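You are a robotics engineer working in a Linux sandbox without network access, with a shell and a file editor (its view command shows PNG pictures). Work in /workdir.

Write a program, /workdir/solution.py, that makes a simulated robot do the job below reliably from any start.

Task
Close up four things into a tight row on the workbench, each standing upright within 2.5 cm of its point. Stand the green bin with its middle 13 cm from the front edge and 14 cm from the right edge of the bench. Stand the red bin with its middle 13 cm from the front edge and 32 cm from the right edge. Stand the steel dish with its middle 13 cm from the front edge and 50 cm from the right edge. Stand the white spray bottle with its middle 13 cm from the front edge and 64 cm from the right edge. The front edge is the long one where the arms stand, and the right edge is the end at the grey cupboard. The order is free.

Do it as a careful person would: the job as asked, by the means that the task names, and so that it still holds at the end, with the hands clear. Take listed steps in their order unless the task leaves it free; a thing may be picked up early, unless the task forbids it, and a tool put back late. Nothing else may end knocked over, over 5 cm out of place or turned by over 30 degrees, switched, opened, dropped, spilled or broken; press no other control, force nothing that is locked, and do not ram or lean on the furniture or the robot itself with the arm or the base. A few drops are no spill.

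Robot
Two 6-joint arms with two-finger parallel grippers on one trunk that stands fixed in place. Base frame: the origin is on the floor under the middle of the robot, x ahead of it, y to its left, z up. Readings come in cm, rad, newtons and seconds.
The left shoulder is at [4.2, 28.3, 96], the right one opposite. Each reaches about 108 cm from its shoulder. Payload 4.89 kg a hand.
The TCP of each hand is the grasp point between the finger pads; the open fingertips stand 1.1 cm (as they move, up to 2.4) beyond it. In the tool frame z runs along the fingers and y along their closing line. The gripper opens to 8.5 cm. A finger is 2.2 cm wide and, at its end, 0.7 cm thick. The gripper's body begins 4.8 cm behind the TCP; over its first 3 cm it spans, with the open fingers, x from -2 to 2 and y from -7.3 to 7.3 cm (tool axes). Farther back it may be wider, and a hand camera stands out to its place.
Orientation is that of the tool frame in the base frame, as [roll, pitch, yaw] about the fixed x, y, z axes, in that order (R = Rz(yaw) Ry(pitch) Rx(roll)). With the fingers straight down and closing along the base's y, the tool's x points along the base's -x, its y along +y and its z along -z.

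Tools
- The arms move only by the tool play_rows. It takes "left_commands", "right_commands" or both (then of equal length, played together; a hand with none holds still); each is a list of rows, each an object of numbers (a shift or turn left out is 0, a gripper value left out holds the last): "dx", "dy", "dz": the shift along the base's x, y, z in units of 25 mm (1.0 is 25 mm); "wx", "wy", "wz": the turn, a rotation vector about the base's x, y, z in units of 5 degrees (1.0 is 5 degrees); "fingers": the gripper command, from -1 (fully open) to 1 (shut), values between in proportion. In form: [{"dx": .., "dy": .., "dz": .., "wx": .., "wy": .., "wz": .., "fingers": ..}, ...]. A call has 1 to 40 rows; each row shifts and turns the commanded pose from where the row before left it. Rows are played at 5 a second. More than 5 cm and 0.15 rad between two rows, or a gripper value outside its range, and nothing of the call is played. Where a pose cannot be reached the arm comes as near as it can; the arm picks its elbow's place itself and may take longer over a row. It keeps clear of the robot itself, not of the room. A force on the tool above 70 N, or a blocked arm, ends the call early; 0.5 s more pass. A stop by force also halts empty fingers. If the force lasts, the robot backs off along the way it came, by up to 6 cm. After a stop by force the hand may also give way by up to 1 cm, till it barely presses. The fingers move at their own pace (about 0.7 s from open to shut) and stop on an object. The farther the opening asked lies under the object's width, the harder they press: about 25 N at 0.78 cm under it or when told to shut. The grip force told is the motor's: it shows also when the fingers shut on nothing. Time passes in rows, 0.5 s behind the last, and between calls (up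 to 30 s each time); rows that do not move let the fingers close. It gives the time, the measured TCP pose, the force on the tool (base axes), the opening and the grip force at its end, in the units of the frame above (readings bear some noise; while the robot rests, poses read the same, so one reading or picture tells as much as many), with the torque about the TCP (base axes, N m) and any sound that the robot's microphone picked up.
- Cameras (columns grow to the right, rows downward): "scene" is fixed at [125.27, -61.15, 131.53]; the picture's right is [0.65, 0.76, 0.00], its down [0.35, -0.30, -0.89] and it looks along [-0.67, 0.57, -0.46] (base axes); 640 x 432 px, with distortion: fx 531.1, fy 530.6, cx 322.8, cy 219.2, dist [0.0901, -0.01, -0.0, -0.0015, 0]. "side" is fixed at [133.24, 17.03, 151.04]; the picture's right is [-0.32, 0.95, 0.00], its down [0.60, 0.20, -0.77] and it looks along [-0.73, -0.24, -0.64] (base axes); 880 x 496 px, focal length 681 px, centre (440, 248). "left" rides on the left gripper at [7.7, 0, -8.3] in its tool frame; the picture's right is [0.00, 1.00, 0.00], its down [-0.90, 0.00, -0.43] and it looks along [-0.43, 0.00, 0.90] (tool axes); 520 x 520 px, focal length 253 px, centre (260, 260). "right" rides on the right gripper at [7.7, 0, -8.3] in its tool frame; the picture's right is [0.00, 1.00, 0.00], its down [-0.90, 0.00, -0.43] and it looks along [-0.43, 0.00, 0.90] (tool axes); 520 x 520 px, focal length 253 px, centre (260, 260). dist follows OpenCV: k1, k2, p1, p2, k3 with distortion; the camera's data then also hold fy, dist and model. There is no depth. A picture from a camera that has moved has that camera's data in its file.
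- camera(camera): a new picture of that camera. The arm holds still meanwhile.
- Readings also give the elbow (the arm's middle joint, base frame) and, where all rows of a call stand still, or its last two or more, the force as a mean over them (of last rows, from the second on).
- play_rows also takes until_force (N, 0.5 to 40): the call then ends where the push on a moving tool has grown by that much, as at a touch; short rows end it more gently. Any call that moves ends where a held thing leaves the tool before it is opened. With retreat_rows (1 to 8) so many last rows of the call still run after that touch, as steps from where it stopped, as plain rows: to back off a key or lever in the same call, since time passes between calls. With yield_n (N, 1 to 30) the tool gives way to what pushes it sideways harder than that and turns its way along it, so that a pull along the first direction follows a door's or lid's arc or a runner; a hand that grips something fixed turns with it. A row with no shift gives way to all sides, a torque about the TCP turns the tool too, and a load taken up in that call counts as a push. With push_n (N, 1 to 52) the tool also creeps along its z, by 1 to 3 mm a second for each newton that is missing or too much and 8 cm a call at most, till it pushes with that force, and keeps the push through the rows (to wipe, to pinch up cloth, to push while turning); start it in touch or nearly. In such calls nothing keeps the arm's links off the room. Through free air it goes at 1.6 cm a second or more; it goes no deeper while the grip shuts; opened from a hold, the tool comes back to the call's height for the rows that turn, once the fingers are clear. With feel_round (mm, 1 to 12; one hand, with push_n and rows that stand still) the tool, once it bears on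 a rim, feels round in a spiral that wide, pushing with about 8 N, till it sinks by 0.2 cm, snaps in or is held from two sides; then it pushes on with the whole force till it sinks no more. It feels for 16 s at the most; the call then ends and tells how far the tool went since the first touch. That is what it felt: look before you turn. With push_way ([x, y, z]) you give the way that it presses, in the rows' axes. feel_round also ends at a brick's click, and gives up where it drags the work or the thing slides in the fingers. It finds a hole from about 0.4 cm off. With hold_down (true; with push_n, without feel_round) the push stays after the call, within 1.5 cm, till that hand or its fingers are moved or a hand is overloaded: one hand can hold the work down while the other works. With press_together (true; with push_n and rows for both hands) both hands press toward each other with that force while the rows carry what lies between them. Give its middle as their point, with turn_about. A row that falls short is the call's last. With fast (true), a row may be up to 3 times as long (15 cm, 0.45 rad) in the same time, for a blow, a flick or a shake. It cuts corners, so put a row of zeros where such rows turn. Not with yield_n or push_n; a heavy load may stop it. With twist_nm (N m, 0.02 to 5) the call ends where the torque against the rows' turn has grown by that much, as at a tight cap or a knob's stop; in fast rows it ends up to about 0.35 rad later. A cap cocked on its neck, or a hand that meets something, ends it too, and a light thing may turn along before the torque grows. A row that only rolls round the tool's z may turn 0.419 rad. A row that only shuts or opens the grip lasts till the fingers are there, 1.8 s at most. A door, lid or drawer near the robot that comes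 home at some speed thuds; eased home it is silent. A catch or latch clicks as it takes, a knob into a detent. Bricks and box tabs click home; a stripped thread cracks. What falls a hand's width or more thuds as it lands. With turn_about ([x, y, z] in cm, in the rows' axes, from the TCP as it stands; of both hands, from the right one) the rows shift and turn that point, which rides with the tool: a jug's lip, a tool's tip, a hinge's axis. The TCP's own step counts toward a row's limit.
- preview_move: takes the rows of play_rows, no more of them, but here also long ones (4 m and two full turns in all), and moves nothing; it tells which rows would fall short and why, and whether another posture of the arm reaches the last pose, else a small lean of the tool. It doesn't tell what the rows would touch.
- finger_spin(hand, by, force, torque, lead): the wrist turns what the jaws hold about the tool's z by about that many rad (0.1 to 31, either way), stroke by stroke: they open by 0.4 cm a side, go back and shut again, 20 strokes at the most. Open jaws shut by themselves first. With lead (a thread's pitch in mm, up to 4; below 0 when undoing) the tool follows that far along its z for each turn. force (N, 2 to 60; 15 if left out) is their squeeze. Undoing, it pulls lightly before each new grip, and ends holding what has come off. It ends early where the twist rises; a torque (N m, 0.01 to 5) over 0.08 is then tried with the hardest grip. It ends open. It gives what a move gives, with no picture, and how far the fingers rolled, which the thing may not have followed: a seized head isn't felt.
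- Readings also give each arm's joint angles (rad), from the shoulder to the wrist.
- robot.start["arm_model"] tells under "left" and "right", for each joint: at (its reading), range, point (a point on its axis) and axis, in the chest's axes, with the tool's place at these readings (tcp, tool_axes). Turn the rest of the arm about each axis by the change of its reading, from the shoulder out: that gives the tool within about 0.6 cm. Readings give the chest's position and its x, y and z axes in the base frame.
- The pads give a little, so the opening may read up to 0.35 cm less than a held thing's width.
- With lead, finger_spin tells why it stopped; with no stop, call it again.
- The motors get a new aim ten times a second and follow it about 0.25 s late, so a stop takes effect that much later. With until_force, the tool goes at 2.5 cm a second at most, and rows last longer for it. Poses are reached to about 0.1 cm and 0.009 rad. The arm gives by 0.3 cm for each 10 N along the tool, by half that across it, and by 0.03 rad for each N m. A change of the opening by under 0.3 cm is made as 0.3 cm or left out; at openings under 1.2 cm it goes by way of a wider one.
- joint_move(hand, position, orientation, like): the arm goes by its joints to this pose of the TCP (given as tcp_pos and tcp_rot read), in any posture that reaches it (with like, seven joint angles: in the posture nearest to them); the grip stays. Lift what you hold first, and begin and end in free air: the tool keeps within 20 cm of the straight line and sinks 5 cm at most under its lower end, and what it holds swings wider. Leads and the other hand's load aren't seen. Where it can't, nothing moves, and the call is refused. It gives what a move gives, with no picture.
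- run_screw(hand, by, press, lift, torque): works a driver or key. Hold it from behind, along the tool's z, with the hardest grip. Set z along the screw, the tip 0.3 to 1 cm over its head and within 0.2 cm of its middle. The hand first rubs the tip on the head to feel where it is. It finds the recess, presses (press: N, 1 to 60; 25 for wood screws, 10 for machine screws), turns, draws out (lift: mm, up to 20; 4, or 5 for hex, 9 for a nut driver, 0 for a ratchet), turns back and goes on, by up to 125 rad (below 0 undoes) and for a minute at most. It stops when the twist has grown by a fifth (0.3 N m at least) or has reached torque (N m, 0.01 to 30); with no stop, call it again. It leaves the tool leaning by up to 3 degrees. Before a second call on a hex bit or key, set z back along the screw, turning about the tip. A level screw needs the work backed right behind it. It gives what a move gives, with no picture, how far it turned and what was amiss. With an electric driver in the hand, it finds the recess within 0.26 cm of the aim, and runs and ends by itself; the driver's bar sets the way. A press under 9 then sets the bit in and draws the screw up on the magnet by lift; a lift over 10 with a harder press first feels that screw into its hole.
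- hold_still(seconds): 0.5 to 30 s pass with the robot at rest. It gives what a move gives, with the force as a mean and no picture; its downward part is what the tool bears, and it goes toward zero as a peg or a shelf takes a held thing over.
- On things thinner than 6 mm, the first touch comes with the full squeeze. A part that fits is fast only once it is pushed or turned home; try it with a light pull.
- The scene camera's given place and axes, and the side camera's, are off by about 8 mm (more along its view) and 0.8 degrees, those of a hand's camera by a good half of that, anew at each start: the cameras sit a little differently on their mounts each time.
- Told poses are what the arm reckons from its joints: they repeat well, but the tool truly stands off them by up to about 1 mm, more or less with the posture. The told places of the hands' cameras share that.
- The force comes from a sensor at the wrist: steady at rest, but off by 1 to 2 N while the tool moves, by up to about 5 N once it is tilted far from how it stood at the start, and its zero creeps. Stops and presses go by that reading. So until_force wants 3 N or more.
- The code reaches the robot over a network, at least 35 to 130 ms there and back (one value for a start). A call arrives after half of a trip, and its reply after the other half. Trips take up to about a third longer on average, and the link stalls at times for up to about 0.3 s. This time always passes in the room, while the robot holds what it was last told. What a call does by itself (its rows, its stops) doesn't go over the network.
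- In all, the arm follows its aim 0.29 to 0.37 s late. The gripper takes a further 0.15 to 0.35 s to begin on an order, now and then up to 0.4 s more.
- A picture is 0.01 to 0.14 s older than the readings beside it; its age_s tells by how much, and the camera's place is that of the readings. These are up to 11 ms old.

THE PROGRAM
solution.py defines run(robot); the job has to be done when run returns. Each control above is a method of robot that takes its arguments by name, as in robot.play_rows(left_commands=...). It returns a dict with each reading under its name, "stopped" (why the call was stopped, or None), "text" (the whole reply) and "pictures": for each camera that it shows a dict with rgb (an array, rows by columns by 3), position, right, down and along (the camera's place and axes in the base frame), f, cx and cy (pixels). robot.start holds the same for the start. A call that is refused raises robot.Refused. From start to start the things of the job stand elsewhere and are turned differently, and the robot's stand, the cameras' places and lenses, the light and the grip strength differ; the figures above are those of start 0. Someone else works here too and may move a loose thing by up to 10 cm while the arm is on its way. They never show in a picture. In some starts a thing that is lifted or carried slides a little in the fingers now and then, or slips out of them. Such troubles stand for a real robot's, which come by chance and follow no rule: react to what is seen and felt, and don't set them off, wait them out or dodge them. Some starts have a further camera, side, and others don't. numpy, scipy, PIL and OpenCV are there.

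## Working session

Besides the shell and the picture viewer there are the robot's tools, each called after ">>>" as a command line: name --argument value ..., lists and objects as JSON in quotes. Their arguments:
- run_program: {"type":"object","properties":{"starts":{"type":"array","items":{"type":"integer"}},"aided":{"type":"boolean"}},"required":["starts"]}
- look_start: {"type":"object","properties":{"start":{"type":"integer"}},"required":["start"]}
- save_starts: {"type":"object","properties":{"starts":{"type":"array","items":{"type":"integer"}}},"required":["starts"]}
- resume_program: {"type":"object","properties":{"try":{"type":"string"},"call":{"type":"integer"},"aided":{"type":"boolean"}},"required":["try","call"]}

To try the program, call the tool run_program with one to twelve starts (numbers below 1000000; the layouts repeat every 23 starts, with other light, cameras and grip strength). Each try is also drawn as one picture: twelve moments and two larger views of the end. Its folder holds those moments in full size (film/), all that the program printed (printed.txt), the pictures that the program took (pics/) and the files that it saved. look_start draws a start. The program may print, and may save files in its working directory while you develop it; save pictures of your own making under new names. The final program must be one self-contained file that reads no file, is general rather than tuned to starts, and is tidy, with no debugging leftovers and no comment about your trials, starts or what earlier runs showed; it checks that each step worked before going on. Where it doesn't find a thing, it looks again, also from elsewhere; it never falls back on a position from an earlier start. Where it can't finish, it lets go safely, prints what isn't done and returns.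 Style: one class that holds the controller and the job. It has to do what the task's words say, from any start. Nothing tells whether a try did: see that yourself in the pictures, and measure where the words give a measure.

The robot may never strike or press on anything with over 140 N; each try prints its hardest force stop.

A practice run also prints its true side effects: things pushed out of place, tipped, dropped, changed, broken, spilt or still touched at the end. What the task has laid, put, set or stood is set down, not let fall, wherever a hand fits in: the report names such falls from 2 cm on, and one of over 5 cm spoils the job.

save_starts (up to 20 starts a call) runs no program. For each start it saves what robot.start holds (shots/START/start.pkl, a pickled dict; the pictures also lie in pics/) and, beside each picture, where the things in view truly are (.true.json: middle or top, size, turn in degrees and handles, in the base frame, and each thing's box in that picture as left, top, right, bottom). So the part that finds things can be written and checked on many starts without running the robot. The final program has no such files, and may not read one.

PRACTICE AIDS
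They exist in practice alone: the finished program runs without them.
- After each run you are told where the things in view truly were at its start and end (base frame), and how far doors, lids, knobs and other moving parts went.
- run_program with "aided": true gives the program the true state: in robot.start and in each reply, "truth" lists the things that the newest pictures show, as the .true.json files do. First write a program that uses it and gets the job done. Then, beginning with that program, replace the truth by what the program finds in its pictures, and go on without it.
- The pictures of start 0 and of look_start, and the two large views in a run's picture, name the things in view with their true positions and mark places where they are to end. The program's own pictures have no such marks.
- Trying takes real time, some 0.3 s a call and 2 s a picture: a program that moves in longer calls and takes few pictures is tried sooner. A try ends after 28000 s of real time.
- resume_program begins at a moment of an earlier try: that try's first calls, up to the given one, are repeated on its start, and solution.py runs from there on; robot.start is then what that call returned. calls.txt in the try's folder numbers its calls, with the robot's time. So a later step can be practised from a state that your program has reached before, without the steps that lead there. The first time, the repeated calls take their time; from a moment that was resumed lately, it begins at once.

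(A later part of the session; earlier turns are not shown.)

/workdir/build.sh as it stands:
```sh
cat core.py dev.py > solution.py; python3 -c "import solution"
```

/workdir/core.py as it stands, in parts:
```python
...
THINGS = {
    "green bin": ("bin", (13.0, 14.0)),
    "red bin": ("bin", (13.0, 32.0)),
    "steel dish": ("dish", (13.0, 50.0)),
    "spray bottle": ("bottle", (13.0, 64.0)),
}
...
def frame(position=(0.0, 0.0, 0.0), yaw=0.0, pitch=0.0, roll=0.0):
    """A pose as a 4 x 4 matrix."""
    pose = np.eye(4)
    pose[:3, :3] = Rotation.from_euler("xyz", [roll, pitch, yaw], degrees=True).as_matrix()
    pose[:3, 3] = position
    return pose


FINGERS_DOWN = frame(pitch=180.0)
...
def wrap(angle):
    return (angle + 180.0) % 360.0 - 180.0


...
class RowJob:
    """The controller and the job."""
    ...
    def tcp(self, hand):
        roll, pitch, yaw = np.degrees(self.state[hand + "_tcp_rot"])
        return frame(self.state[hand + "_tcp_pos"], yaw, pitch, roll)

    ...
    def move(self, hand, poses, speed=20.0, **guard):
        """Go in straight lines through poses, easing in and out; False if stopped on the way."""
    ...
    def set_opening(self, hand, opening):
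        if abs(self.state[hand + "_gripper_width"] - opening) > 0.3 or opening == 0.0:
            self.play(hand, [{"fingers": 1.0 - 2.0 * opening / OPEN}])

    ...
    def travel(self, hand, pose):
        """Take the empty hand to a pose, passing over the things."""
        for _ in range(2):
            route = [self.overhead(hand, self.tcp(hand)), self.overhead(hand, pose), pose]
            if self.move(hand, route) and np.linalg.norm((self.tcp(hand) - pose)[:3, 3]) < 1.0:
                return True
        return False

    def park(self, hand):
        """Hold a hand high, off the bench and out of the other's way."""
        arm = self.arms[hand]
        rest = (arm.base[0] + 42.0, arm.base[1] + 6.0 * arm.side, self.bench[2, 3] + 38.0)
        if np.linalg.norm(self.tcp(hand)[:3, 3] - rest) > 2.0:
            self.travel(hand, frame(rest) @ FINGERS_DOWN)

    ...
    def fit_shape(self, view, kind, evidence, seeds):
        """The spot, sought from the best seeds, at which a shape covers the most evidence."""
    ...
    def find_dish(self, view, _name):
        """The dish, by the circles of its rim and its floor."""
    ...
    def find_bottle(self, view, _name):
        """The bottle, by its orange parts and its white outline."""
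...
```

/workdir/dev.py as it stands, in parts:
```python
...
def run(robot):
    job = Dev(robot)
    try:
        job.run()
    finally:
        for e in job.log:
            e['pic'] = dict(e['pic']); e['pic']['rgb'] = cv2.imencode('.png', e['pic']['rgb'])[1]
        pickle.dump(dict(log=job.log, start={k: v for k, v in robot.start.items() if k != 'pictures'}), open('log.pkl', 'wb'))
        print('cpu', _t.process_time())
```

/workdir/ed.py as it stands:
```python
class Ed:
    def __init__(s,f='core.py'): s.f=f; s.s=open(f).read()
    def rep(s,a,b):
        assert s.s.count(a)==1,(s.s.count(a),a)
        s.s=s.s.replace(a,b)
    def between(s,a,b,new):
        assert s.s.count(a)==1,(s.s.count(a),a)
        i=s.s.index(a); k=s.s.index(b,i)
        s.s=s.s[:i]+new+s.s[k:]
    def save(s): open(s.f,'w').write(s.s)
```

```bash
cd /workdir && cat runs/005_start0/printed.txt | cut -c1-260 | head -120; ls runs/005_start0; cat runs/005_start0/calls.txt | sed -n 1,140p | cut -c1-150
```

```text
BENCH [ 59.95 -56.05  77.75] -0.27 {'left': [-0.66, 0.46, 0.08], 'right': [0.31, 0.23, -0.19]}
view 7 right t=16.1: green [ 75.7 -35.1   0.1] err [-0.2  0. ]; red b [69.5 -8.1  0.4] err [0.  0.1]
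view 8 right t=19.6: green [ 75.8 -35.4 359.8] err [-0.1 -0.3]; red b [69.3 -8.3 -0.3] err [-0.2 -0.1]; steel [77.9 15.9  0. ] err [0.6 0.4]
BENCH [ 59.95 -56.07  77.75] -0.12 {'left': [-0.66, 0.46, 0.08], 'right': [0.31, 0.23, -0.19]}
view 9 right t=23.4: green [ 75.8 -35.1  -0.3] err [-0.1  0. ]
PLAN green bin right score=2.8 open=4.5 at [ 76.1 -42.4  88.4] rpy [ 2.  0. -0.] -> [ 73.3 -49.4  88.4] end [ 73.  -42.1  -0.1]
  t=25.9 right rows=1 {} pos=[79.56, -35.38, 113.47] F=[0.3, 0.5, 0.7] T=[-0.08, 0.05, 0.02] w=4.54 g=0.0 stop=None []
view 10 check green bin: True [ 0.   0.  -0.2] 
  t=33.2 right rows=9 {'until_force': 5.0} pos=[76.06, -42.42, 88.51] F=[0.2, 0.7, -0.2] T=[-0.13, 0.06, 0.03] w=4.54 g=0.1 stop=None []
view 11 check green bin: False [ 1.900e+00 -1.000e-01  1.792e+02] 
  t=40.7 right rows=1 {} pos=[79.51, -35.11, 113.48] F=[0.5, 0.1, 0.7] T=[-0.04, 0.06, 0.0] w=8.53 g=0.1 stop=None []
view 12 right t=40.7: green [ 75.8 -35.1 359.9] err [-0.1  0. ]
PLAN green bin right score=2.8 open=4.5 at [ 76.1 -42.4  88.4] rpy [ 2.  0. -0.] -> [ 73.3 -49.4  88.4] end [ 73.  -42.1 359.9]
  t=43.2 right rows=1 {} pos=[79.51, -35.11, 113.48] F=[0.6, -0.6, 0.4] T=[0.06, 0.07, 0.01] w=4.54 g=0.0 stop=None []
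view 13 check green bin: True [ 0.   0.  -0.4] 
  t=50.4 right rows=9 {'until_force': 5.0} pos=[76.16, -42.4, 88.52] F=[-0.5, 0.9, 0.7] T=[-0.16, -0.08, 0.03] w=4.54 g=0.1 stop=None []
view 14 check green bin: False [   2.     0.  -180.8] 
  t=57.9 right rows=1 {} pos=[79.58, -35.19, 113.48] F=[0.7, 0.5, 0.0] T=[-0.11, 0.08, 0.01] w=8.53 g=0.1 stop=None []
view 15 right t=57.9: green [ 75.8 -35.1  -0.1] err [-0.1  0. ]
PLAN green bin right score=2.8 open=4.5 at [ 76.1 -42.4  88.4] rpy [ 2.  0. -0.] -> [ 73.3 -49.4  88.4] end [ 73.  -42.1  -0.1]
  t=60.4 right rows=1 {} pos=[79.58, -35.19, 113.48] F=[0.7, 0.5, 0.2] T=[-0.09, 0.09, 0.01] w=4.54 g=0.0 stop=None []
view 16 check green bin: True [  0.    0.  359.8] 
  t=67.7 right rows=9 {'until_force': 5.0} pos=[76.07, -42.42, 88.5] F=[0.9, 0.9, 0.8] T=[-0.16, 0.12, 0.0] w=4.54 g=0.0 stop=None []
view 17 check green bin: False [ 1.900e+00 -1.000e-01  1.792e+02] 
  t=75.1 right rows=1 {} pos=[79.54, -35.0, 113.38] F=[0.4, -0.1, 0.3] T=[-0.01, 0.06, 0.0] w=8.53 g=0.1 stop=None []
view 18 right t=75.1: green [ 75.9 -35.1  -0.1] err [-0.  0.]
view 19 right t=77.5: green [ 75.8 -35.1  -0.1] err [-0.1  0. ]
PLAN green bin right score=2.8 open=4.5 at [ 76.1 -42.4  88.4] rpy [ 2.  0. -0.] -> [ 73.3 -49.4  88.4] end [ 73.  -42.1  -0.1]
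  t=80.0 right rows=1 {} pos=[79.61, -35.11, 113.5] F=[0.6, 0.6, 0.1] T=[-0.12, 0.08, 0.0] w=4.54 g=0.1 stop=None []
view 20 check green bin: True [-0.   0.  -0.3] 
  t=87.3 right rows=9 {'until_force': 5.0} pos=[76.11, -42.47, 88.43] F=[0.2, 0.0, 0.2] T=[-0.01, 0.02, 0.03] w=4.54 g=0.0 stop=None []
view 21 check green bin: True [-0.  -0.1 -1. ] 
  load -0.6 [-0.03, -0.03, 0.02]
  t=90.6 right rows=1 {} pos=[76.11, -42.47, 88.41] F=[-0.6, 0.2, -0.1] T=[-0.17, -0.22, 0.07] w=0.29 g=21.0 stop=None []
  t=92.4 right rows=4 {} pos=[76.14, -42.37, 89.94] F=[1.1, 0.7, -4.2] T=[-0.34, 0.18, 0.02] w=0.29 g=20.4 stop=None []
  load 4.2 [-0.31, 0.1, 0.0]
  t=96.7 right rows=10 {} pos=[73.26, -49.36, 89.99] F=[0.6, 0.2, -3.4] T=[-0.3, 0.08, 0.03] w=0.29 g=20.4 stop=None []
  t=98.7 right rows=6 {'until_force': 7.0} pos=[73.24, -49.39, 88.41] F=[0.2, 0.7, 2.6] T=[-0.36, 0.09, 0.02] w=0.29 g=21.2 stop=None []
  t=100.8 right rows=1 {} pos=[73.23, -49.39, 88.41] F=[0.1, 0.7, 0.7] T=[-0.13, 0.01, 0.01] w=4.46 g=0.1 stop=None []
  t=107.8 right rows=1 {} pos=[76.79, -42.04, 113.5] F=[0.6, -0.1, -0.5] T=[-0.03, 0.07, 0.02] w=8.5 g=0.1 stop=None []
view 22 right t=107.8: green [ 73.  -42.1  -0.2] err [-0.  0.]
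view 23 right t=111.8: red b [69.3 -8.2 -0.1] err [-0.2 -0. ]; steel [77.8 15.8  0. ] err [0.5 0.3]
PLAN red bin right score=2.7 open=4.5 at [69.7 -0.9 88.4] rpy [-2.  0. -0.] -> [ 73.3 -16.8  88.4] end [ 73.  -24.1  -0.1]
  t=114.4 right rows=1 {} pos=[73.05, -8.31, 113.37] F=[0.4, 0.2, 0.1] T=[-0.06, 0.05, 0.01] w=4.46 g=0.0 stop=None []
view 24 check red bin: False [  1.8  -5.7 359.1] 
  t=123.0 right rows=1 {} pos=[73.14, -8.19, 113.48] F=[-0.2, 0.7, 0.1] T=[-0.13, -0.04, 0.01] w=8.5 g=0.0 stop=None []
view 25 right t=123.0: red b [ 72.2 -17.1 360. ] err [-0.2 -0.1]; steel [77.8 15.8  0. ] err [0.5 0.3]
PLAN red bin right score=2.8 open=4.5 at [72.5 -9.8 88.4] rpy [-2.  0. -0.] -> [ 73.3 -16.8  88.4] end [ 73.  -24.1 359.9]
  t=125.5 right rows=1 {} pos=[73.14, -8.19, 113.48] F=[-0.1, 0.8, -0.1] T=[-0.13, -0.02, 0.01] w=4.46 g=0.1 stop=None []
view 26 check red bin: True [-1.0e-01  2.0e-01 -3.6e+02] 
  t=132.4 right rows=9 {'until_force': 5.0} pos=[72.51, -9.7, 88.5] F=[-0.2, 0.5, 0.4] T=[-0.08, -0.03, 0.03] w=4.46 g=0.0 stop=None []
view 27 check red bin: True [-0.000e+00  2.000e-01 -3.596e+02] 
  load -0.6 [-0.08, 0.07, 0.03]
  t=135.8 right rows=1 {} pos=[72.51, -9.7, 88.49] F=[0.7, 0.8, 0.2] T=[0.06, -0.22, 0.09] w=0.29 g=20.9 stop=None []
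  t=137.5 right rows=4 {} pos=[72.5, -9.84, 89.93] F=[1.0, 0.8, -4.4] T=[0.1, 0.17, -0.03] w=0.29 g=20.9 stop=None []
  load 4.4 [0.14, 0.14, -0.02]
  t=141.6 right rows=10 {} pos=[73.34, -16.76, 89.98] F=[1.1, 0.5, -3.5] T=[0.15, 0.19, 0.03] w=0.29 g=20.6 stop=None []
  t=143.7 right rows=6 {'until_force': 7.0} pos=[73.35, -16.73, 88.47] F=[0.6, 0.4, 1.0] T=[0.13, 0.29, 0.02] w=0.29 g=20.9 stop=stopped in row 6 (right hand): the force on the tool changed by as much as was asked; the commanded pose now lies on the row's line
  t=145.3 right rows=1 {} pos=[73.36, -16.73, 88.47] F=[0.4, 0.0, 0.2] T=[-0.02, 0.06, 0.0] w=4.46 g=0.1 stop=None []
  t=152.5 right rows=1 {} pos=[76.79, -24.06, 113.44] F=[0.5, 1.3, -0.1] T=[-0.2, 0.11, 0.02] w=8.5 g=0.1 stop=None []
view 28 right t=152.5: green [ 72.9 -42.1  -0.5] err [-0.1  0. ]; red b [ 73.2 -24.2  -0.1] err [-0.  -0.1]
view 29 left t=160.4: steel [77.4 15.5  0. ] err [0.1 0. ]; spray [81.3 30.1 -0.4] err [0.4 0.2]
PLAN steel dish left score=2.5 open=4.5 at [71.2 19.1 81.7] rpy [-11.   0.  60.] -> [66.8 -2.5 81.7] end [73.1 -6.1 59.9]
  t=162.9 left rows=1 {} pos=[79.57, 15.81, 113.42] F=[0.2, 0.4, 0.1] T=[-0.05, 0.05, 0.01] w=4.54 g=0.1 stop=None []
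view 30 check steel dish: True [0.1 0.1 0. ] (0.49, 0.46)
  t=171.1 left rows=8 {'until_force': 5.0} pos=[71.15, 19.09, 81.79] F=[-0.2, 0.3, 1.1] T=[-0.02, 0.02, 0.01] w=4.54 g=0.1 stop=None []
view 31 check steel dish: True [-0.  -0.3  0. ] (0.26, 0.29)
  load -1.1 [-0.02, 0.02, 0.01]
  t=174.2 left rows=1 {} pos=[71.26, 19.05, 82.03] F=[2.1, 0.0, 4.3] T=[-0.36, -0.53, 0.07] w=0.76 g=24.7 stop=None []
  t=175.8 left rows=4 {} pos=[71.16, 19.15, 83.11] F=[2.0, -1.2, 2.7] T=[-0.24, -0.38, -0.03] w=0.5 g=23.4 stop=None []
  load -2.7 [-0.25, -0.41, -0.03]
  t=178.5 left rows=5 {'until_force': 7.0} pos=[71.09, 19.16, 82.96] F=[1.6, -0.7, 2.2] T=[-0.28, -0.37, 0.0] w=0.5 g=23.2 stop=stopped in row 4 (left hand): the force on the tool changed by as much as was asked; the commanded pose now lies on the row's line, 
  t=180.2 left rows=1 {} pos=[71.04, 19.2, 82.85] F=[0.0, 0.3, 0.6] T=[-0.03, 0.07, 0.0] w=4.46 g=0.0 stop=None []
  t=188.4 left rows=1 {} pos=[79.13, 15.46, 113.38] F=[0.0, 0.4, 0.3] T=[-0.06, 0.03, 0.0] w=8.5 g=0.0 stop=None []
view 32 left t=188.4: steel [76.9 15.9  0. ] err [0.2 0.1]; spray [81.3 30.2 -0.4] err [0.4 0.3]
view 33 left t=190.8: steel [76.9 15.9  0. ] err [0.2 0.1]; spray [81.3 30.1 -0. ] err [0.4 0.2]
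PLAN steel dish left score=2.5 open=4.5 at [70.7 19.5 81.7] rpy [-11.   0.  60.] -> [66.8 -2.5 81.7] end [73.1 -6.1 59.9]
  t=193.4 left rows=1 {} pos=[78.69, 15.78, 113.48] F=[0.4, 0.4, 0.2] T=[-0.02, 0.08, 0.01] w=4.46 g=0.1 stop=None []
view 34 check steel dish: True [-0.4 -0.1  0. ] (0.52, 0.39)
  t=201.6 left rows=8 {'until_force': 5.0} pos=[70.69, 19.51, 81.78] F=[0.1, 0.2, 0.9] T=[-0.01, 0.07, 0.02] w=4.46 g=0.0 stop=None []
view 35 check steel dish: True [-0.3 -0.1  0. ] (0.28, 0.28)
  load -1.1 [0.0, 0.08, 0.03]
  t=204.8 left rows=1 {} pos=[70.75, 19.43, 82.03] F=[-1.6, -0.3, 5.9] T=[-0.39, -0.47, -0.14] w=0.76 g=24.7 stop=None []
  t=206.4 left rows=4 {} pos=[70.7, 19.5, 83.11] F=[1.4, -1.2, 2.5] T=[-0.33, -0.31, -0.1] w=0.5 g=23.7 stop=None []
  load -2.3 [-0.3, -0.31, -0.1]
  t=209.1 left rows=5 {'until_force': 7.0} pos=[70.63, 19.52, 82.97] F=[1.0, -0.3, 2.8] T=[-0.28, -0.26, -0.04] w=0.5 g=23.6 stop=stopped in row 4 (left hand): the force on the tool changed by as much as was asked; the commanded pose now lies on the row's line
  t=210.5 left rows=1 {} pos=[70.56, 19.56, 82.86] F=[0.1, 0.5, 0.7] T=[-0.06, 0.05, 0.0] w=4.46 g=0.1 stop=None []
  t=219.0 left rows=1 {} pos=[78.67, 15.86, 113.41] F=[-0.2, 0.3, 0.3] T=[-0.05, 0.01, 0.01] w=8.5 g=0.1 stop=None []
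view 36 left t=219.0: steel [76.3 16.3  0. ] err [0.1 0.1]; spray [ 81.3  30.1 359.6] err [0.4 0.2]
view 37 left t=221.3: steel [76.4 16.4  0. ] err [0.2 0.2]; spray [81.2 30.1 -1. ] err [0.3 0.2]
PLAN steel dish left score=2.5 open=4.5 at [70.2 20.  81.7] rpy [-11.   0.  60.] -> [66.8 -2.5 81.7] end [73.1 -6.1 59.9]
  t=223.9 left rows=1 {} pos=[78.15, 16.27, 113.49] F=[0.3, 0.4, 0.7] T=[-0.05, 0.05, 0.0] w=4.46 g=0.1 stop=None []
view 38 check steel dish: True [-0.4 -0.3  0. ] (0.52, 0.4)
  t=232.1 left rows=8 {'until_force': 5.0} pos=[70.13, 19.95, 81.75] F=[0.1, 0.3, 1.3] T=[-0.03, 0.08, 0.03] w=4.46 g=0.0 stop=None []
view 39 check steel dish: False None (0.27, 0.25)
  t=240.8 left rows=1 {} pos=[78.25, 16.35, 113.39] F=[-0.2, 1.0, 0.7] T=[-0.14, -0.01, 0.01] w=8.5 g=0.0 stop=None []
view 40 left t=240.8: steel [76.4 16.3  0. ] err [0.2 0.1]; spray [81.3 30.2  1.3] err [0.4 0.3]
PLAN steel dish left score=2.5 open=4.5 at [70.1 19.9 81.7] rpy [-11.   0.  60.] -> [66.8 -2.5 81.7] end [73.1 -6.1 59.9]
  t=243.4 left rows=1 {} pos=[78.25, 16.35, 113.39] F=[-0.2, 0.9, 0.3] T=[-0.13, -0.03, 0.01] w=4.46 g=0.1 stop=None []
view 41 check steel dish: True [-0.4 -0.1  0. ] (0.52, 0.4)
  t=251.6 left rows=8 {'until_force': 5.0} pos=[70.14, 19.86, 81.84] F=[-0.1, 0.5, 1.2] T=[-0.06, 0.04, 0.02] w=4.46 g=0.0 stop=None []
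view 42 check steel dish: True [-0.1 -0.1  0. ] (0.26, 0.3)
  load -1.1 [-0.11, 0.05, 0.0]
  t=254.8 left rows=1 {} pos=[70.24, 19.81, 82.04] F=[1.0, -0.2, 5.2] T=[-0.34, -0.49, -0.01] w=0.72 g=23.8 stop=None []
  t=256.4 left rows=4 {} pos=[70.14, 19.92, 83.12] F=[2.5, -0.3, 2.7] T=[-0.25, -0.36, 0.03] w=0.5 g=23.4 stop=None []
  load -2.9 [-0.26, -0.37, 0.03]
  t=259.1 left rows=5 {'until_force': 7.0} pos=[70.1, 19.94, 83.02] F=[0.6, -0.2, 3.7] T=[-0.33, -0.38, -0.02] w=0.5 g=23.9 stop=stopped in row 4 (left hand): the force on the tool changed by as much as was asked; the commanded pose now lies on the row's line,
  t=260.7 left rows=1 {} pos=[70.05, 20.0, 82.87] F=[-0.1, 0.9, 1.0] T=[-0.1, 0.04, 0.0] w=4.46 g=0.1 stop=None []
  t=268.9 left rows=1 {} pos=[78.23, 16.3, 113.4] F=[-0.4, 0.9, 0.3] T=[-0.11, -0.03, 0.01] w=8.5 g=0.1 stop=None []
view 43 left t=268.9: steel [75.9 16.7  0. ] err [0.2 0.1]; spray [ 81.3  30.2 360.8] err [0.4 0.3]
view 44 left t=271.3: steel [75.7 16.8  0. ] err [0.  0.2]; spray [ 81.3  30.1 360.2] err [0.4 0.2]
PLAN steel dish left score=2.5 open=4.5 at [69.5 20.4 81.7] rpy [-11.   0.  60.] -> [66.8 -2.5 81.7] end [73.1 -6.1 59.9]
  t=273.8 left rows=1 {} pos=[77.64, 16.65, 113.38] F=[0.3, 0.4, 0.3] T=[-0.05, 0.05, 0.0] w=4.46 g=0.1 stop=None []
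view 45 check steel dish: True [-0.2 -0.2  0. ] (0.52, 0.41)
  t=282.0 left rows=8 {'until_force': 5.0} pos=[69.54, 20.34, 81.78] F=[-0.1, 0.4, 1.2] T=[-0.04, 0.04, 0.02] w=4.46 g=0.2 stop=None []
view 46 check steel dish: False None (0.27, 0.27)
  t=290.7 left rows=1 {} pos=[77.52, 16.79, 113.41] F=[0.1, 0.5, 0.2] T=[-0.07, 0.04, 0.01] w=8.5 g=0.0 stop=None []
view 47 left t=290.7: steel [75.8 16.7  0. ] err [0.1 0.1]; spray [ 81.3  30.1 359.5] err [0.4 0.2]
PLAN steel dish left score=2.5 open=4.5 at [69.6 20.3 81.7] rpy [-11.   0.  60.] -> [66.8 -2.5 81.7] end [73.1 -6.1 59.9]
  t=293.2 left rows=1 {} pos=[77.52, 16.79, 113.41] F=[-0.1, 0.5, 0.6] T=[-0.07, 0.01, 0.01] w=4.46 g=0.0 stop=None []
calls.txt
film
film.png
log.pkl
pics
printed.txt
solution.py
1 1.8 s play_rows
2 1.9 s camera
3 3.9 s play_rows
4 4.0 s camera
5 4.3 s camera
6 4.5 s camera
7 7.3 s play_rows
8 9.5 s play_rows
9 9.7 s camera
10 11.9 s play_rows
11 12.1 s camera
12 14.5 s play_rows
13 14.6 s camera
14 16.1 s play_rows
15 16.3 s camera
16 19.6 s play_rows
17 19.8 s camera
18 23.4 s play_rows
19 23.5 s camera
20 25.9 s play_rows
21 29.1 s play_rows
22 29.3 s camera
23 33.2 s play_rows
24 33.3 s camera
25 35.8 s play_rows
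26 39.0 s play_rows
27 40.7 s play_rows
28 40.8 s camera
29 43.2 s play_rows
30 46.4 s play_rows
31 46.5 s camera
32 50.4 s play_rows
33 50.6 s camera
34 53.0 s play_rows
35 56.3 s play_rows
36 57.9 s play_rows
37 58.0 s camera
38 60.4 s play_rows
39 63.6 s play_rows
40 63.8 s camera
41 67.7 s play_rows
42 67.8 s camera
43 70.3 s play_rows
44 73.5 s play_rows
45 75.1 s play_rows
46 75.3 s camera
47 77.5 s play_rows
48 77.6 s camera
49 80.0 s play_rows
50 83.2 s play_rows
51 83.4 s camera
52 87.3 s play_rows
53 87.5 s camera
54 89.0 s hold_still
55 90.6 s play_rows
56 92.4 s play_rows
57 93.6 s hold_still
58 96.7 s play_rows
59 98.7 s play_rows
60 100.8 s play_rows
61 103.0 s play_rows
62 106.2 s play_rows
63 107.8 s play_rows
64 108.0 s camera
65 111.8 s play_rows
66 112.0 s camera
67 114.4 s play_rows
68 117.6 s play_rows
69 117.7 s camera
70 121.2 s play_rows
71 123.0 s play_rows
72 123.1 s camera
73 125.5 s play_rows
74 128.3 s play_rows
75 128.5 s camera
76 132.4 s play_rows
77 132.5 s camera
78 134.0 s hold_still
79 135.8 s play_rows
80 137.5 s play_rows
81 138.7 s hold_still
82 141.6 s play_rows
83 143.7 s play_rows
84 145.3 s play_rows
85 147.5 s play_rows
86 150.7 s play_rows
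87 152.5 s play_rows
88 152.6 s camera
89 156.8 s play_rows
90 160.4 s play_rows
91 160.5 s camera
92 162.9 s play_rows
93 167.8 s play_rows
94 167.9 s camera
95 171.1 s play_rows
96 171.2 s camera
97 172.6 s hold_still
98 174.2 s play_rows
99 175.8 s play_rows
100 177.1 s hold_still
101 178.5 s play_rows
102 180.2 s play_rows
103 182.2 s play_rows
104 186.8 s play_rows
105 188.4 s play_rows
106 188.5 s camera
107 190.8 s play_rows
108 190.9 s camera
109 193.4 s play_rows
110 198.2 s play_rows
111 198.4 s camera
112 201.6 s play_rows
113 201.8 s camera
114 203.2 s hold_still
115 204.8 s play_rows
116 206.4 s play_rows
117 207.6 s hold_still
118 209.1 s play_rows
119 210.5 s play_rows
120 212.6 s play_rows
121 217.2 s play_rows
122 219.0 s play_rows
123 219.1 s camera
124 221.3 s play_rows
125 221.5 s camera
126 223.9 s play_rows
127 228.7 s play_rows
128 228.8 s camera
129 232.1 s play_rows
130 232.2 s camera
131 234.4 s play_rows
132 239.2 s play_rows
133 240.8 s play_rows
134 241.0 s camera
135 243.4 s play_rows
136 248.2 s play_rows
137 248.4 s camera
138 251.6 s play_rows
139 251.8 s camera
140 253.2 s hold_still
```

```bash
cd /workdir && cat shots/0/pics/*left*.true.json | head -c 3500; ls shots/0 shots/0/pics
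```

```text
{"time_s": 0.0, "things": [{"name": "green parts bin", "centre": [75.9, -35.1, 84.2], "size": [15.0, 23.5, 12.5], "yaw": -90.0, "tilt": 0, "foot_top_z": [78.0, 90.5], "handles": [[64.4, -35.1, 84.5]]}, {"name": "workbench", "centre": [95.8, 89.2, 39.0], "size": [290.5, 71.5, 78.0], "yaw": -90.0, "tilt": 0, "foot_top_z": [0.0, 78.0], "box": [38, 172, 520, 467]}, {"name": "red parts bin", "centre": [69.5, -8.2, 84.2], "size": [15.0, 23.5, 12.5], "yaw": -90.0, "tilt": 0, "foot_top_z": [78.0, 90.5], "handles": [[58.0, -8.2, 84.5]], "box": [0, 171, 126, 367]}, {"name": "steel parts dish", "centre": [77.3, 15.5, 80.1], "size": [15.0, 14.6, 4.2], "yaw": -8.0, "tilt": 0, "foot_top_z": [78.0, 82.2], "box": [169, 260, 266, 343]}, {"name": "cleaner spray", "centre": [80.9, 29.9, 91.5], "size": [11.1, 5.8, 27.0], "yaw": 0.0, "tilt": 0, "foot_top_z": [78.0, 105.0], "box": [289, 286, 354, 471]}, {"name": "cleaner spray trigger", "centre": [77.2, 29.9, 100.5], "handles": [[76.5, 29.9, 100.0]], "moves": "turns", "axis": [0.0, -1.0, 0.0], "pivot": [77.6, 29.9, 102.8], "now": -0.0, "shut_open": [0.0, 20.0], "box": [334, 400, 360, 455]}, {"name": "lead wire", "centre": [87.9, 32.4, 78.2], "corners": [[88.5, 9.5, 78.9], [87.2, 55.4, 78.1], [87.2, 55.4, 78.1], [88.5, 9.5, 78.9]], "top_z": 78.9, "box": [193, 337, 439, 345]}, {"name": "thermostat", "centre": [88.5, 9.1, 78.9], "size": [3.0, 0.9, 1.8], "yaw": 2.0, "tilt": 0, "foot_top_z": [78.0, 79.8], "box": [186, 335, 195, 355]}, {"name": "thermostat", "centre": [92.3, 12.4, 78.9], "size": [3.0, 0.9, 1.8], "yaw": 7.0, "tilt": 0, "foot_top_z": [78.0, 79.8], "box": [205, 350, 214, 369]}, {"name": "lead wire", "centre": [90.9, 35.7, 78.2], "corners": [[92.2, 12.8, 78.9], [89.7, 58.5, 78.1], [89.7, 58.5, 78.1], [92.2, 12.8, 78.9]], "top_z":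 78.9, "box": [212, 347, 452, 360]}, {"name": "lead wire", "centre": [94.5, 31.7, 78.2], "corners": [[95.9, 8.8, 78.9], [95.7, 54.5, 78.1], [95.7, 54.5, 78.1], [95.9, 8.8, 78.9]], "top_z": 78.9, "box": [193, 361, 350, 374]}]}shots/0:
pics
start.pkl

shots/0/pics:
000_left.json
000_left.png
000_left.true.json
000_right.json
000_right.png
000_right.true.json
000_scene.json
000_scene.png
000_scene.true.json
000_side.json
000_side.png
000_side.true.json
```

```bash
cd /workdir && cat > exp1.py <<'EOF'

def run(robot):
    j = RowJob(robot); hand='left'
    def truth(cam='left'):
        r = robot.camera(camera=cam)
        return {t['name']: t for t in r['truth']}.get('steel parts dish')
    def show(tag):
        j.state = robot.hold_still(seconds=1.0); st=j.state
        T=np.array(st[hand+'_ft_torque']) @ np.array([0.5,0.866,0])
        print(f"  {tag}: pos={st[hand+'_tcp_pos']} F={st[hand+'_contact_force']} Tx={T:.2f} w={st[hand+'_gripper_width']} g={st[hand+'_grasp_force']}")
    j.park('right')
    for lean, z, r in ((20,4.0,7.2),(28,4.0,7.2),(12,3.2,7.0),(20,3.2,7.0),(20,4.8,7.5)):
        t = truth(); print('LEAN', lean, z, r, t['centre'], t['yaw'], t['tilt'])
        pose = frame((*t['centre'][:2], 78.0), 60) @ frame((0, r, z), roll=-lean) @ FINGERS_DOWN
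        back = frame((0,0,-5.0))
        j.set_opening(hand, 4.5)
        if j.tcp(hand)[2,3] > 95: j.travel(hand, pose @ back)
        else: j.move(hand, [pose @ back], 8)
        print(j.move(hand, [pose], 5, until_force=5.0)); show('open')
        j.set_opening(hand, 0.0); show('shut')
        for h in (1.5, 4.0):
            j.move(hand, [frame((0,0,h)) @ pose], 4); show(f'lift {h}')
        t = truth(); print('   dish', t['centre'], t['tilt'], t['foot_top_z'])
        robot.camera(camera='side')
        j.move(hand, [pose], 3); show('down')
        j.set_opening(hand, 4.5)
        j.move(hand, [pose @ back], 8)
EOF
cat core.py exp1.py > solution.py
```

```text
(no output)
```

>>> run_program --starts '[0]' --aided true

```text
start 0: the program ran to its end; ended at 137 s after 82 calls; force stops 0; side effects: none; picture: runs/006_start0/film.png
truly, at the start (base frame, cm): green parts bin middle [75.9, -35.1, 84.2], turned -90.0 degrees; workbench middle [95.8, 89.2, 39.0], turned -90.0 degrees; red parts bin middle [69.5, -8.2, 84.2], turned -90.0 degrees; steel parts dish middle [77.3, 15.5, 80.1], turned -8.0 degrees; cleaner spray middle [80.9, 29.9, 91.5], turned 0.0 degrees; cleaner spray trigger middle [77.2, 29.9, 100.5], turned to -0.0 degrees (shut 0.0, open 20.0); lead wire middle [87.9, 32.4, 78.2]; thermostat middle [88.5, 9.1, 78.9], turned 2.0 degrees; thermostat middle [92.3, 12.4, 78.9], turned 7.0 degrees; lead wire middle [90.9, 35.7, 78.2]; lead wire middle [94.5, 31.7, 78.2]
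truly, at the end (base frame, cm): green parts bin middle [75.9, -35.1, 84.2], turned -90.0 degrees; workbench middle [95.8, 89.2, 39.0], turned -90.0 degrees; red parts bin middle [69.5, -8.2, 84.2], turned -90.0 degrees; steel parts dish middle [77.0, 14.7, 80.1], turned -17.0 degrees; cleaner spray middle [80.9, 29.9, 91.5], turned 0.0 degrees; cleaner spray trigger middle [77.2, 29.9, 100.5], turned to -0.0 degrees (shut 0.0, open 20.0); thermostat middle [88.5, 9.1, 78.9], turned 2.0 degrees; lead wire middle [87.9, 32.4, 78.2]; thermostat middle [92.3, 12.4, 78.9], turned 7.0 degrees; lead wire middle [90.9, 35.7, 78.2]; lead wire middle [94.5, 31.7, 78.2]; thermostat middle [95.9, 8.4, 78.9], turned 1.0 degrees; thermostat middle [99.3, 13.6, 78.9], turned 9.0 degrees; sleeve middle [92.3, -1.1, 78.5], turned 14.0 degrees; sleeve middle [94.7, 1.0, 78.2], turned -28.0 degrees; sleeve middle [93.7, -1.7, 78.8], turned -167.0 degrees
truly, parts that move: cleaner spray trigger turns from 0 (shut) to 20 (open) degrees: -0 at the start, -0 to -0 on the way, -0 at the end
LEAN 20 4.0 7.2 [77.3, 15.5, 80.1] -8.0 0
True
  open: pos=[71.07, 19.13, 82.0] F=[-0.2, -0.4, 0.8] Tx=0.09 w=4.54 g=0.1
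  shut: pos=[71.08, 19.14, 81.99] F=[1.0, 0.4, 0.7] Tx=0.13 w=0.5 g=23.5
  lift 1.5: pos=[71.06, 19.1, 83.47] F=[-0.2, -0.3, -2.9] Tx=0.26 w=0.5 g=23.8
  lift 4.0: pos=[71.08, 19.12, 85.98] F=[0.0, -0.3, -2.7] Tx=0.29 w=0.5 g=23.5
   dish [77.3, 15.4, 84.1] 0 [81.9, 86.2]
  down: pos=[71.1, 19.12, 82.03] F=[-0.1, 0.1, -2.5] Tx=0.26 w=0.5 g=23.3
LEAN 28 4.0 7.2 [77.3, 15.4, 80.1] -9.0 0
True
  open: pos=[71.12, 18.97, 81.95] F=[-0.2, -0.2, 0.8] Tx=0.10 w=4.46 g=0.1
  shut: pos=[71.14, 18.96, 81.97] F=[-0.3, 0.1, 0.7] Tx=0.30 w=0.47 g=23.2
  lift 1.5: pos=[71.12, 18.99, 83.48] F=[-0.1, 0.0, -2.6] Tx=0.29 w=0.47 g=22.6
  lift 4.0: pos=[71.1, 19.02, 85.95] F=[0.1, -0.2, -2.9] Tx=0.33 w=0.47 g=23.5
   dish [77.4, 15.2, 85.1] 8 [81.7, 88.4]
  down: pos=[70.94, 18.99, 82.06] F=[-0.1, 0.3, -2.1] Tx=0.33 w=0.47 g=23.2
LEAN 12 3.2 7.0 [77.5, 15.0, 80.1] -10.0 0
True
  open: pos=[71.44, 18.47, 81.24] F=[-0.2, 0.3, 0.8] Tx=0.04 w=4.46 g=0.0
  shut: pos=[71.51, 18.58, 81.6] F=[-1.1, 2.8, 7.4] Tx=-0.66 w=0.68 g=24.5
  lift 1.5: pos=[71.56, 18.41, 82.62] F=[3.5, 1.7, 3.7] Tx=-0.54 w=0.47 g=22.5
  lift 4.0: pos=[71.27, 18.52, 84.87] F=[0.0, 0.1, -2.9] Tx=0.22 w=0.43 g=21.7
   dish [76.9, 14.9, 82.3] 10 [78.6, 85.9]
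  down: pos=[71.45, 18.53, 81.8] F=[-5.5, 4.3, 9.5] Tx=-0.66 w=0.58 g=23.7
LEAN 20 3.2 7.0 [77.2, 14.9, 80.1] -14.0 0
True
  open: pos=[71.23, 18.39, 81.17] F=[-0.1, -0.1, 0.8] Tx=0.09 w=4.46 g=0.1
  shut: pos=[71.23, 18.49, 81.49] F=[0.0, 1.7, 6.2] Tx=0.04 w=0.36 g=21.6
  lift 1.5: pos=[71.1, 18.36, 82.36] F=[0.0, 0.0, -2.6] Tx=0.26 w=0.36 g=21.9
  lift 4.0: pos=[71.1, 18.36, 85.19] F=[0.0, -0.3, -2.7] Tx=0.30 w=0.36 g=21.0
   dish [77.1, 14.6, 83.8] 1 [81.6, 86.0]
  down: pos=[71.18, 18.43, 81.48] F=[-0.6, 0.4, 3.5] Tx=0.11 w=0.36 g=21.3
LEAN 20 4.8 7.5 [77.1, 14.7, 80.1] -17.0 0
True
  open: pos=[70.64, 18.45, 82.76] F=[-0.2, 0.1, 0.6] Tx=0.06 w=4.46 g=0.0
  shut: pos=[70.66, 18.45, 82.79] F=[1.7, -0.2, 1.8] Tx=0.06 w=0.29 g=20.3
  lift 1.5: pos=[70.59, 18.45, 84.31] F=[0.0, 0.0, -3.1] Tx=0.25 w=0.29 g=20.2
  lift 4.0: pos=[70.58, 18.46, 86.71] F=[-0.2, -0.3, -2.7] Tx=0.29 w=0.29 g=20.6
   dish [77.0, 14.7, 83.9] 1 [81.7, 86.1]
  down: pos=[70.54, 18.52, 82.84] F=[0.3, -0.2, -1.6] Tx=0.25 w=0.29 g=20.3
```

```bash
cd /workdir && cp core.py core_v1.py && python3 - <<'EOF'
from ed import Ed
e=Ed()
e.rep('''tool = frame((0.0, 7.2 * side, 4.0), roll=-11.0 * side) @ FINGERS_DOWN''','''tool = frame((0.0, 7.3 * side, 4.4), roll=-DISH_FLARE * side) @ FINGERS_DOWN''')
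e.rep('''BOTTLE_MARKS =''','''DISH_FLARE = 20.0                            # of its wall at the rim, from the upright
BOTTLE_MARKS =''')
e.rep('''    def fit_shape(self, view, kind, evidence, seeds):
        """The spot, sought from the best seeds, at which a shape covers the most evidence."""
''','''    def fit_shape(self, view, name, evidence, seeds):
        """The spot, sought from the best seeds, at which a thing's shape covers the most evidence."""
        kind = THINGS[name][0]
''')
e.rep('''        spots = [np.array(seed) for seed in seeds]
''','''        spots = [np.array(seed) for seed in seeds] + ([self.spots[name]] if name in self.spots else [])
''')
e.rep('''        return spots[0]

''','''        return np.r_[spots[0][:2], wrap(spots[0][2])]

''')
e.rep('''self.fit_shape(view, "bin", {''','''self.fit_shape(view, name, {''')
e.rep('''self.fit_shape(view, "bottle", evidence''','''self.fit_shape(view, name, evidence''')
e.rep('''def find_bottle(self, view, _name)''','''def find_bottle(self, view, name)''')
e.rep('''def find_dish(self, view, _name)''','''def find_dish(self, view, name)''')
e.rep('''        if score[best] < 0.27 or scores[1][best] < 0.12:
''','''        expected = name in self.spots and np.linalg.norm(xy[best] - self.spots[name][:2]) < 1.5
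        if score[best] < (0.15 if expected else 0.27) or scores[1][best] < 0.1:
''')
e.save()
EOF
sed -i 's/^        job.run()/        print(robot.Refused); job.run()/' dev.py; sh build.sh
```

```text
(no output)
```

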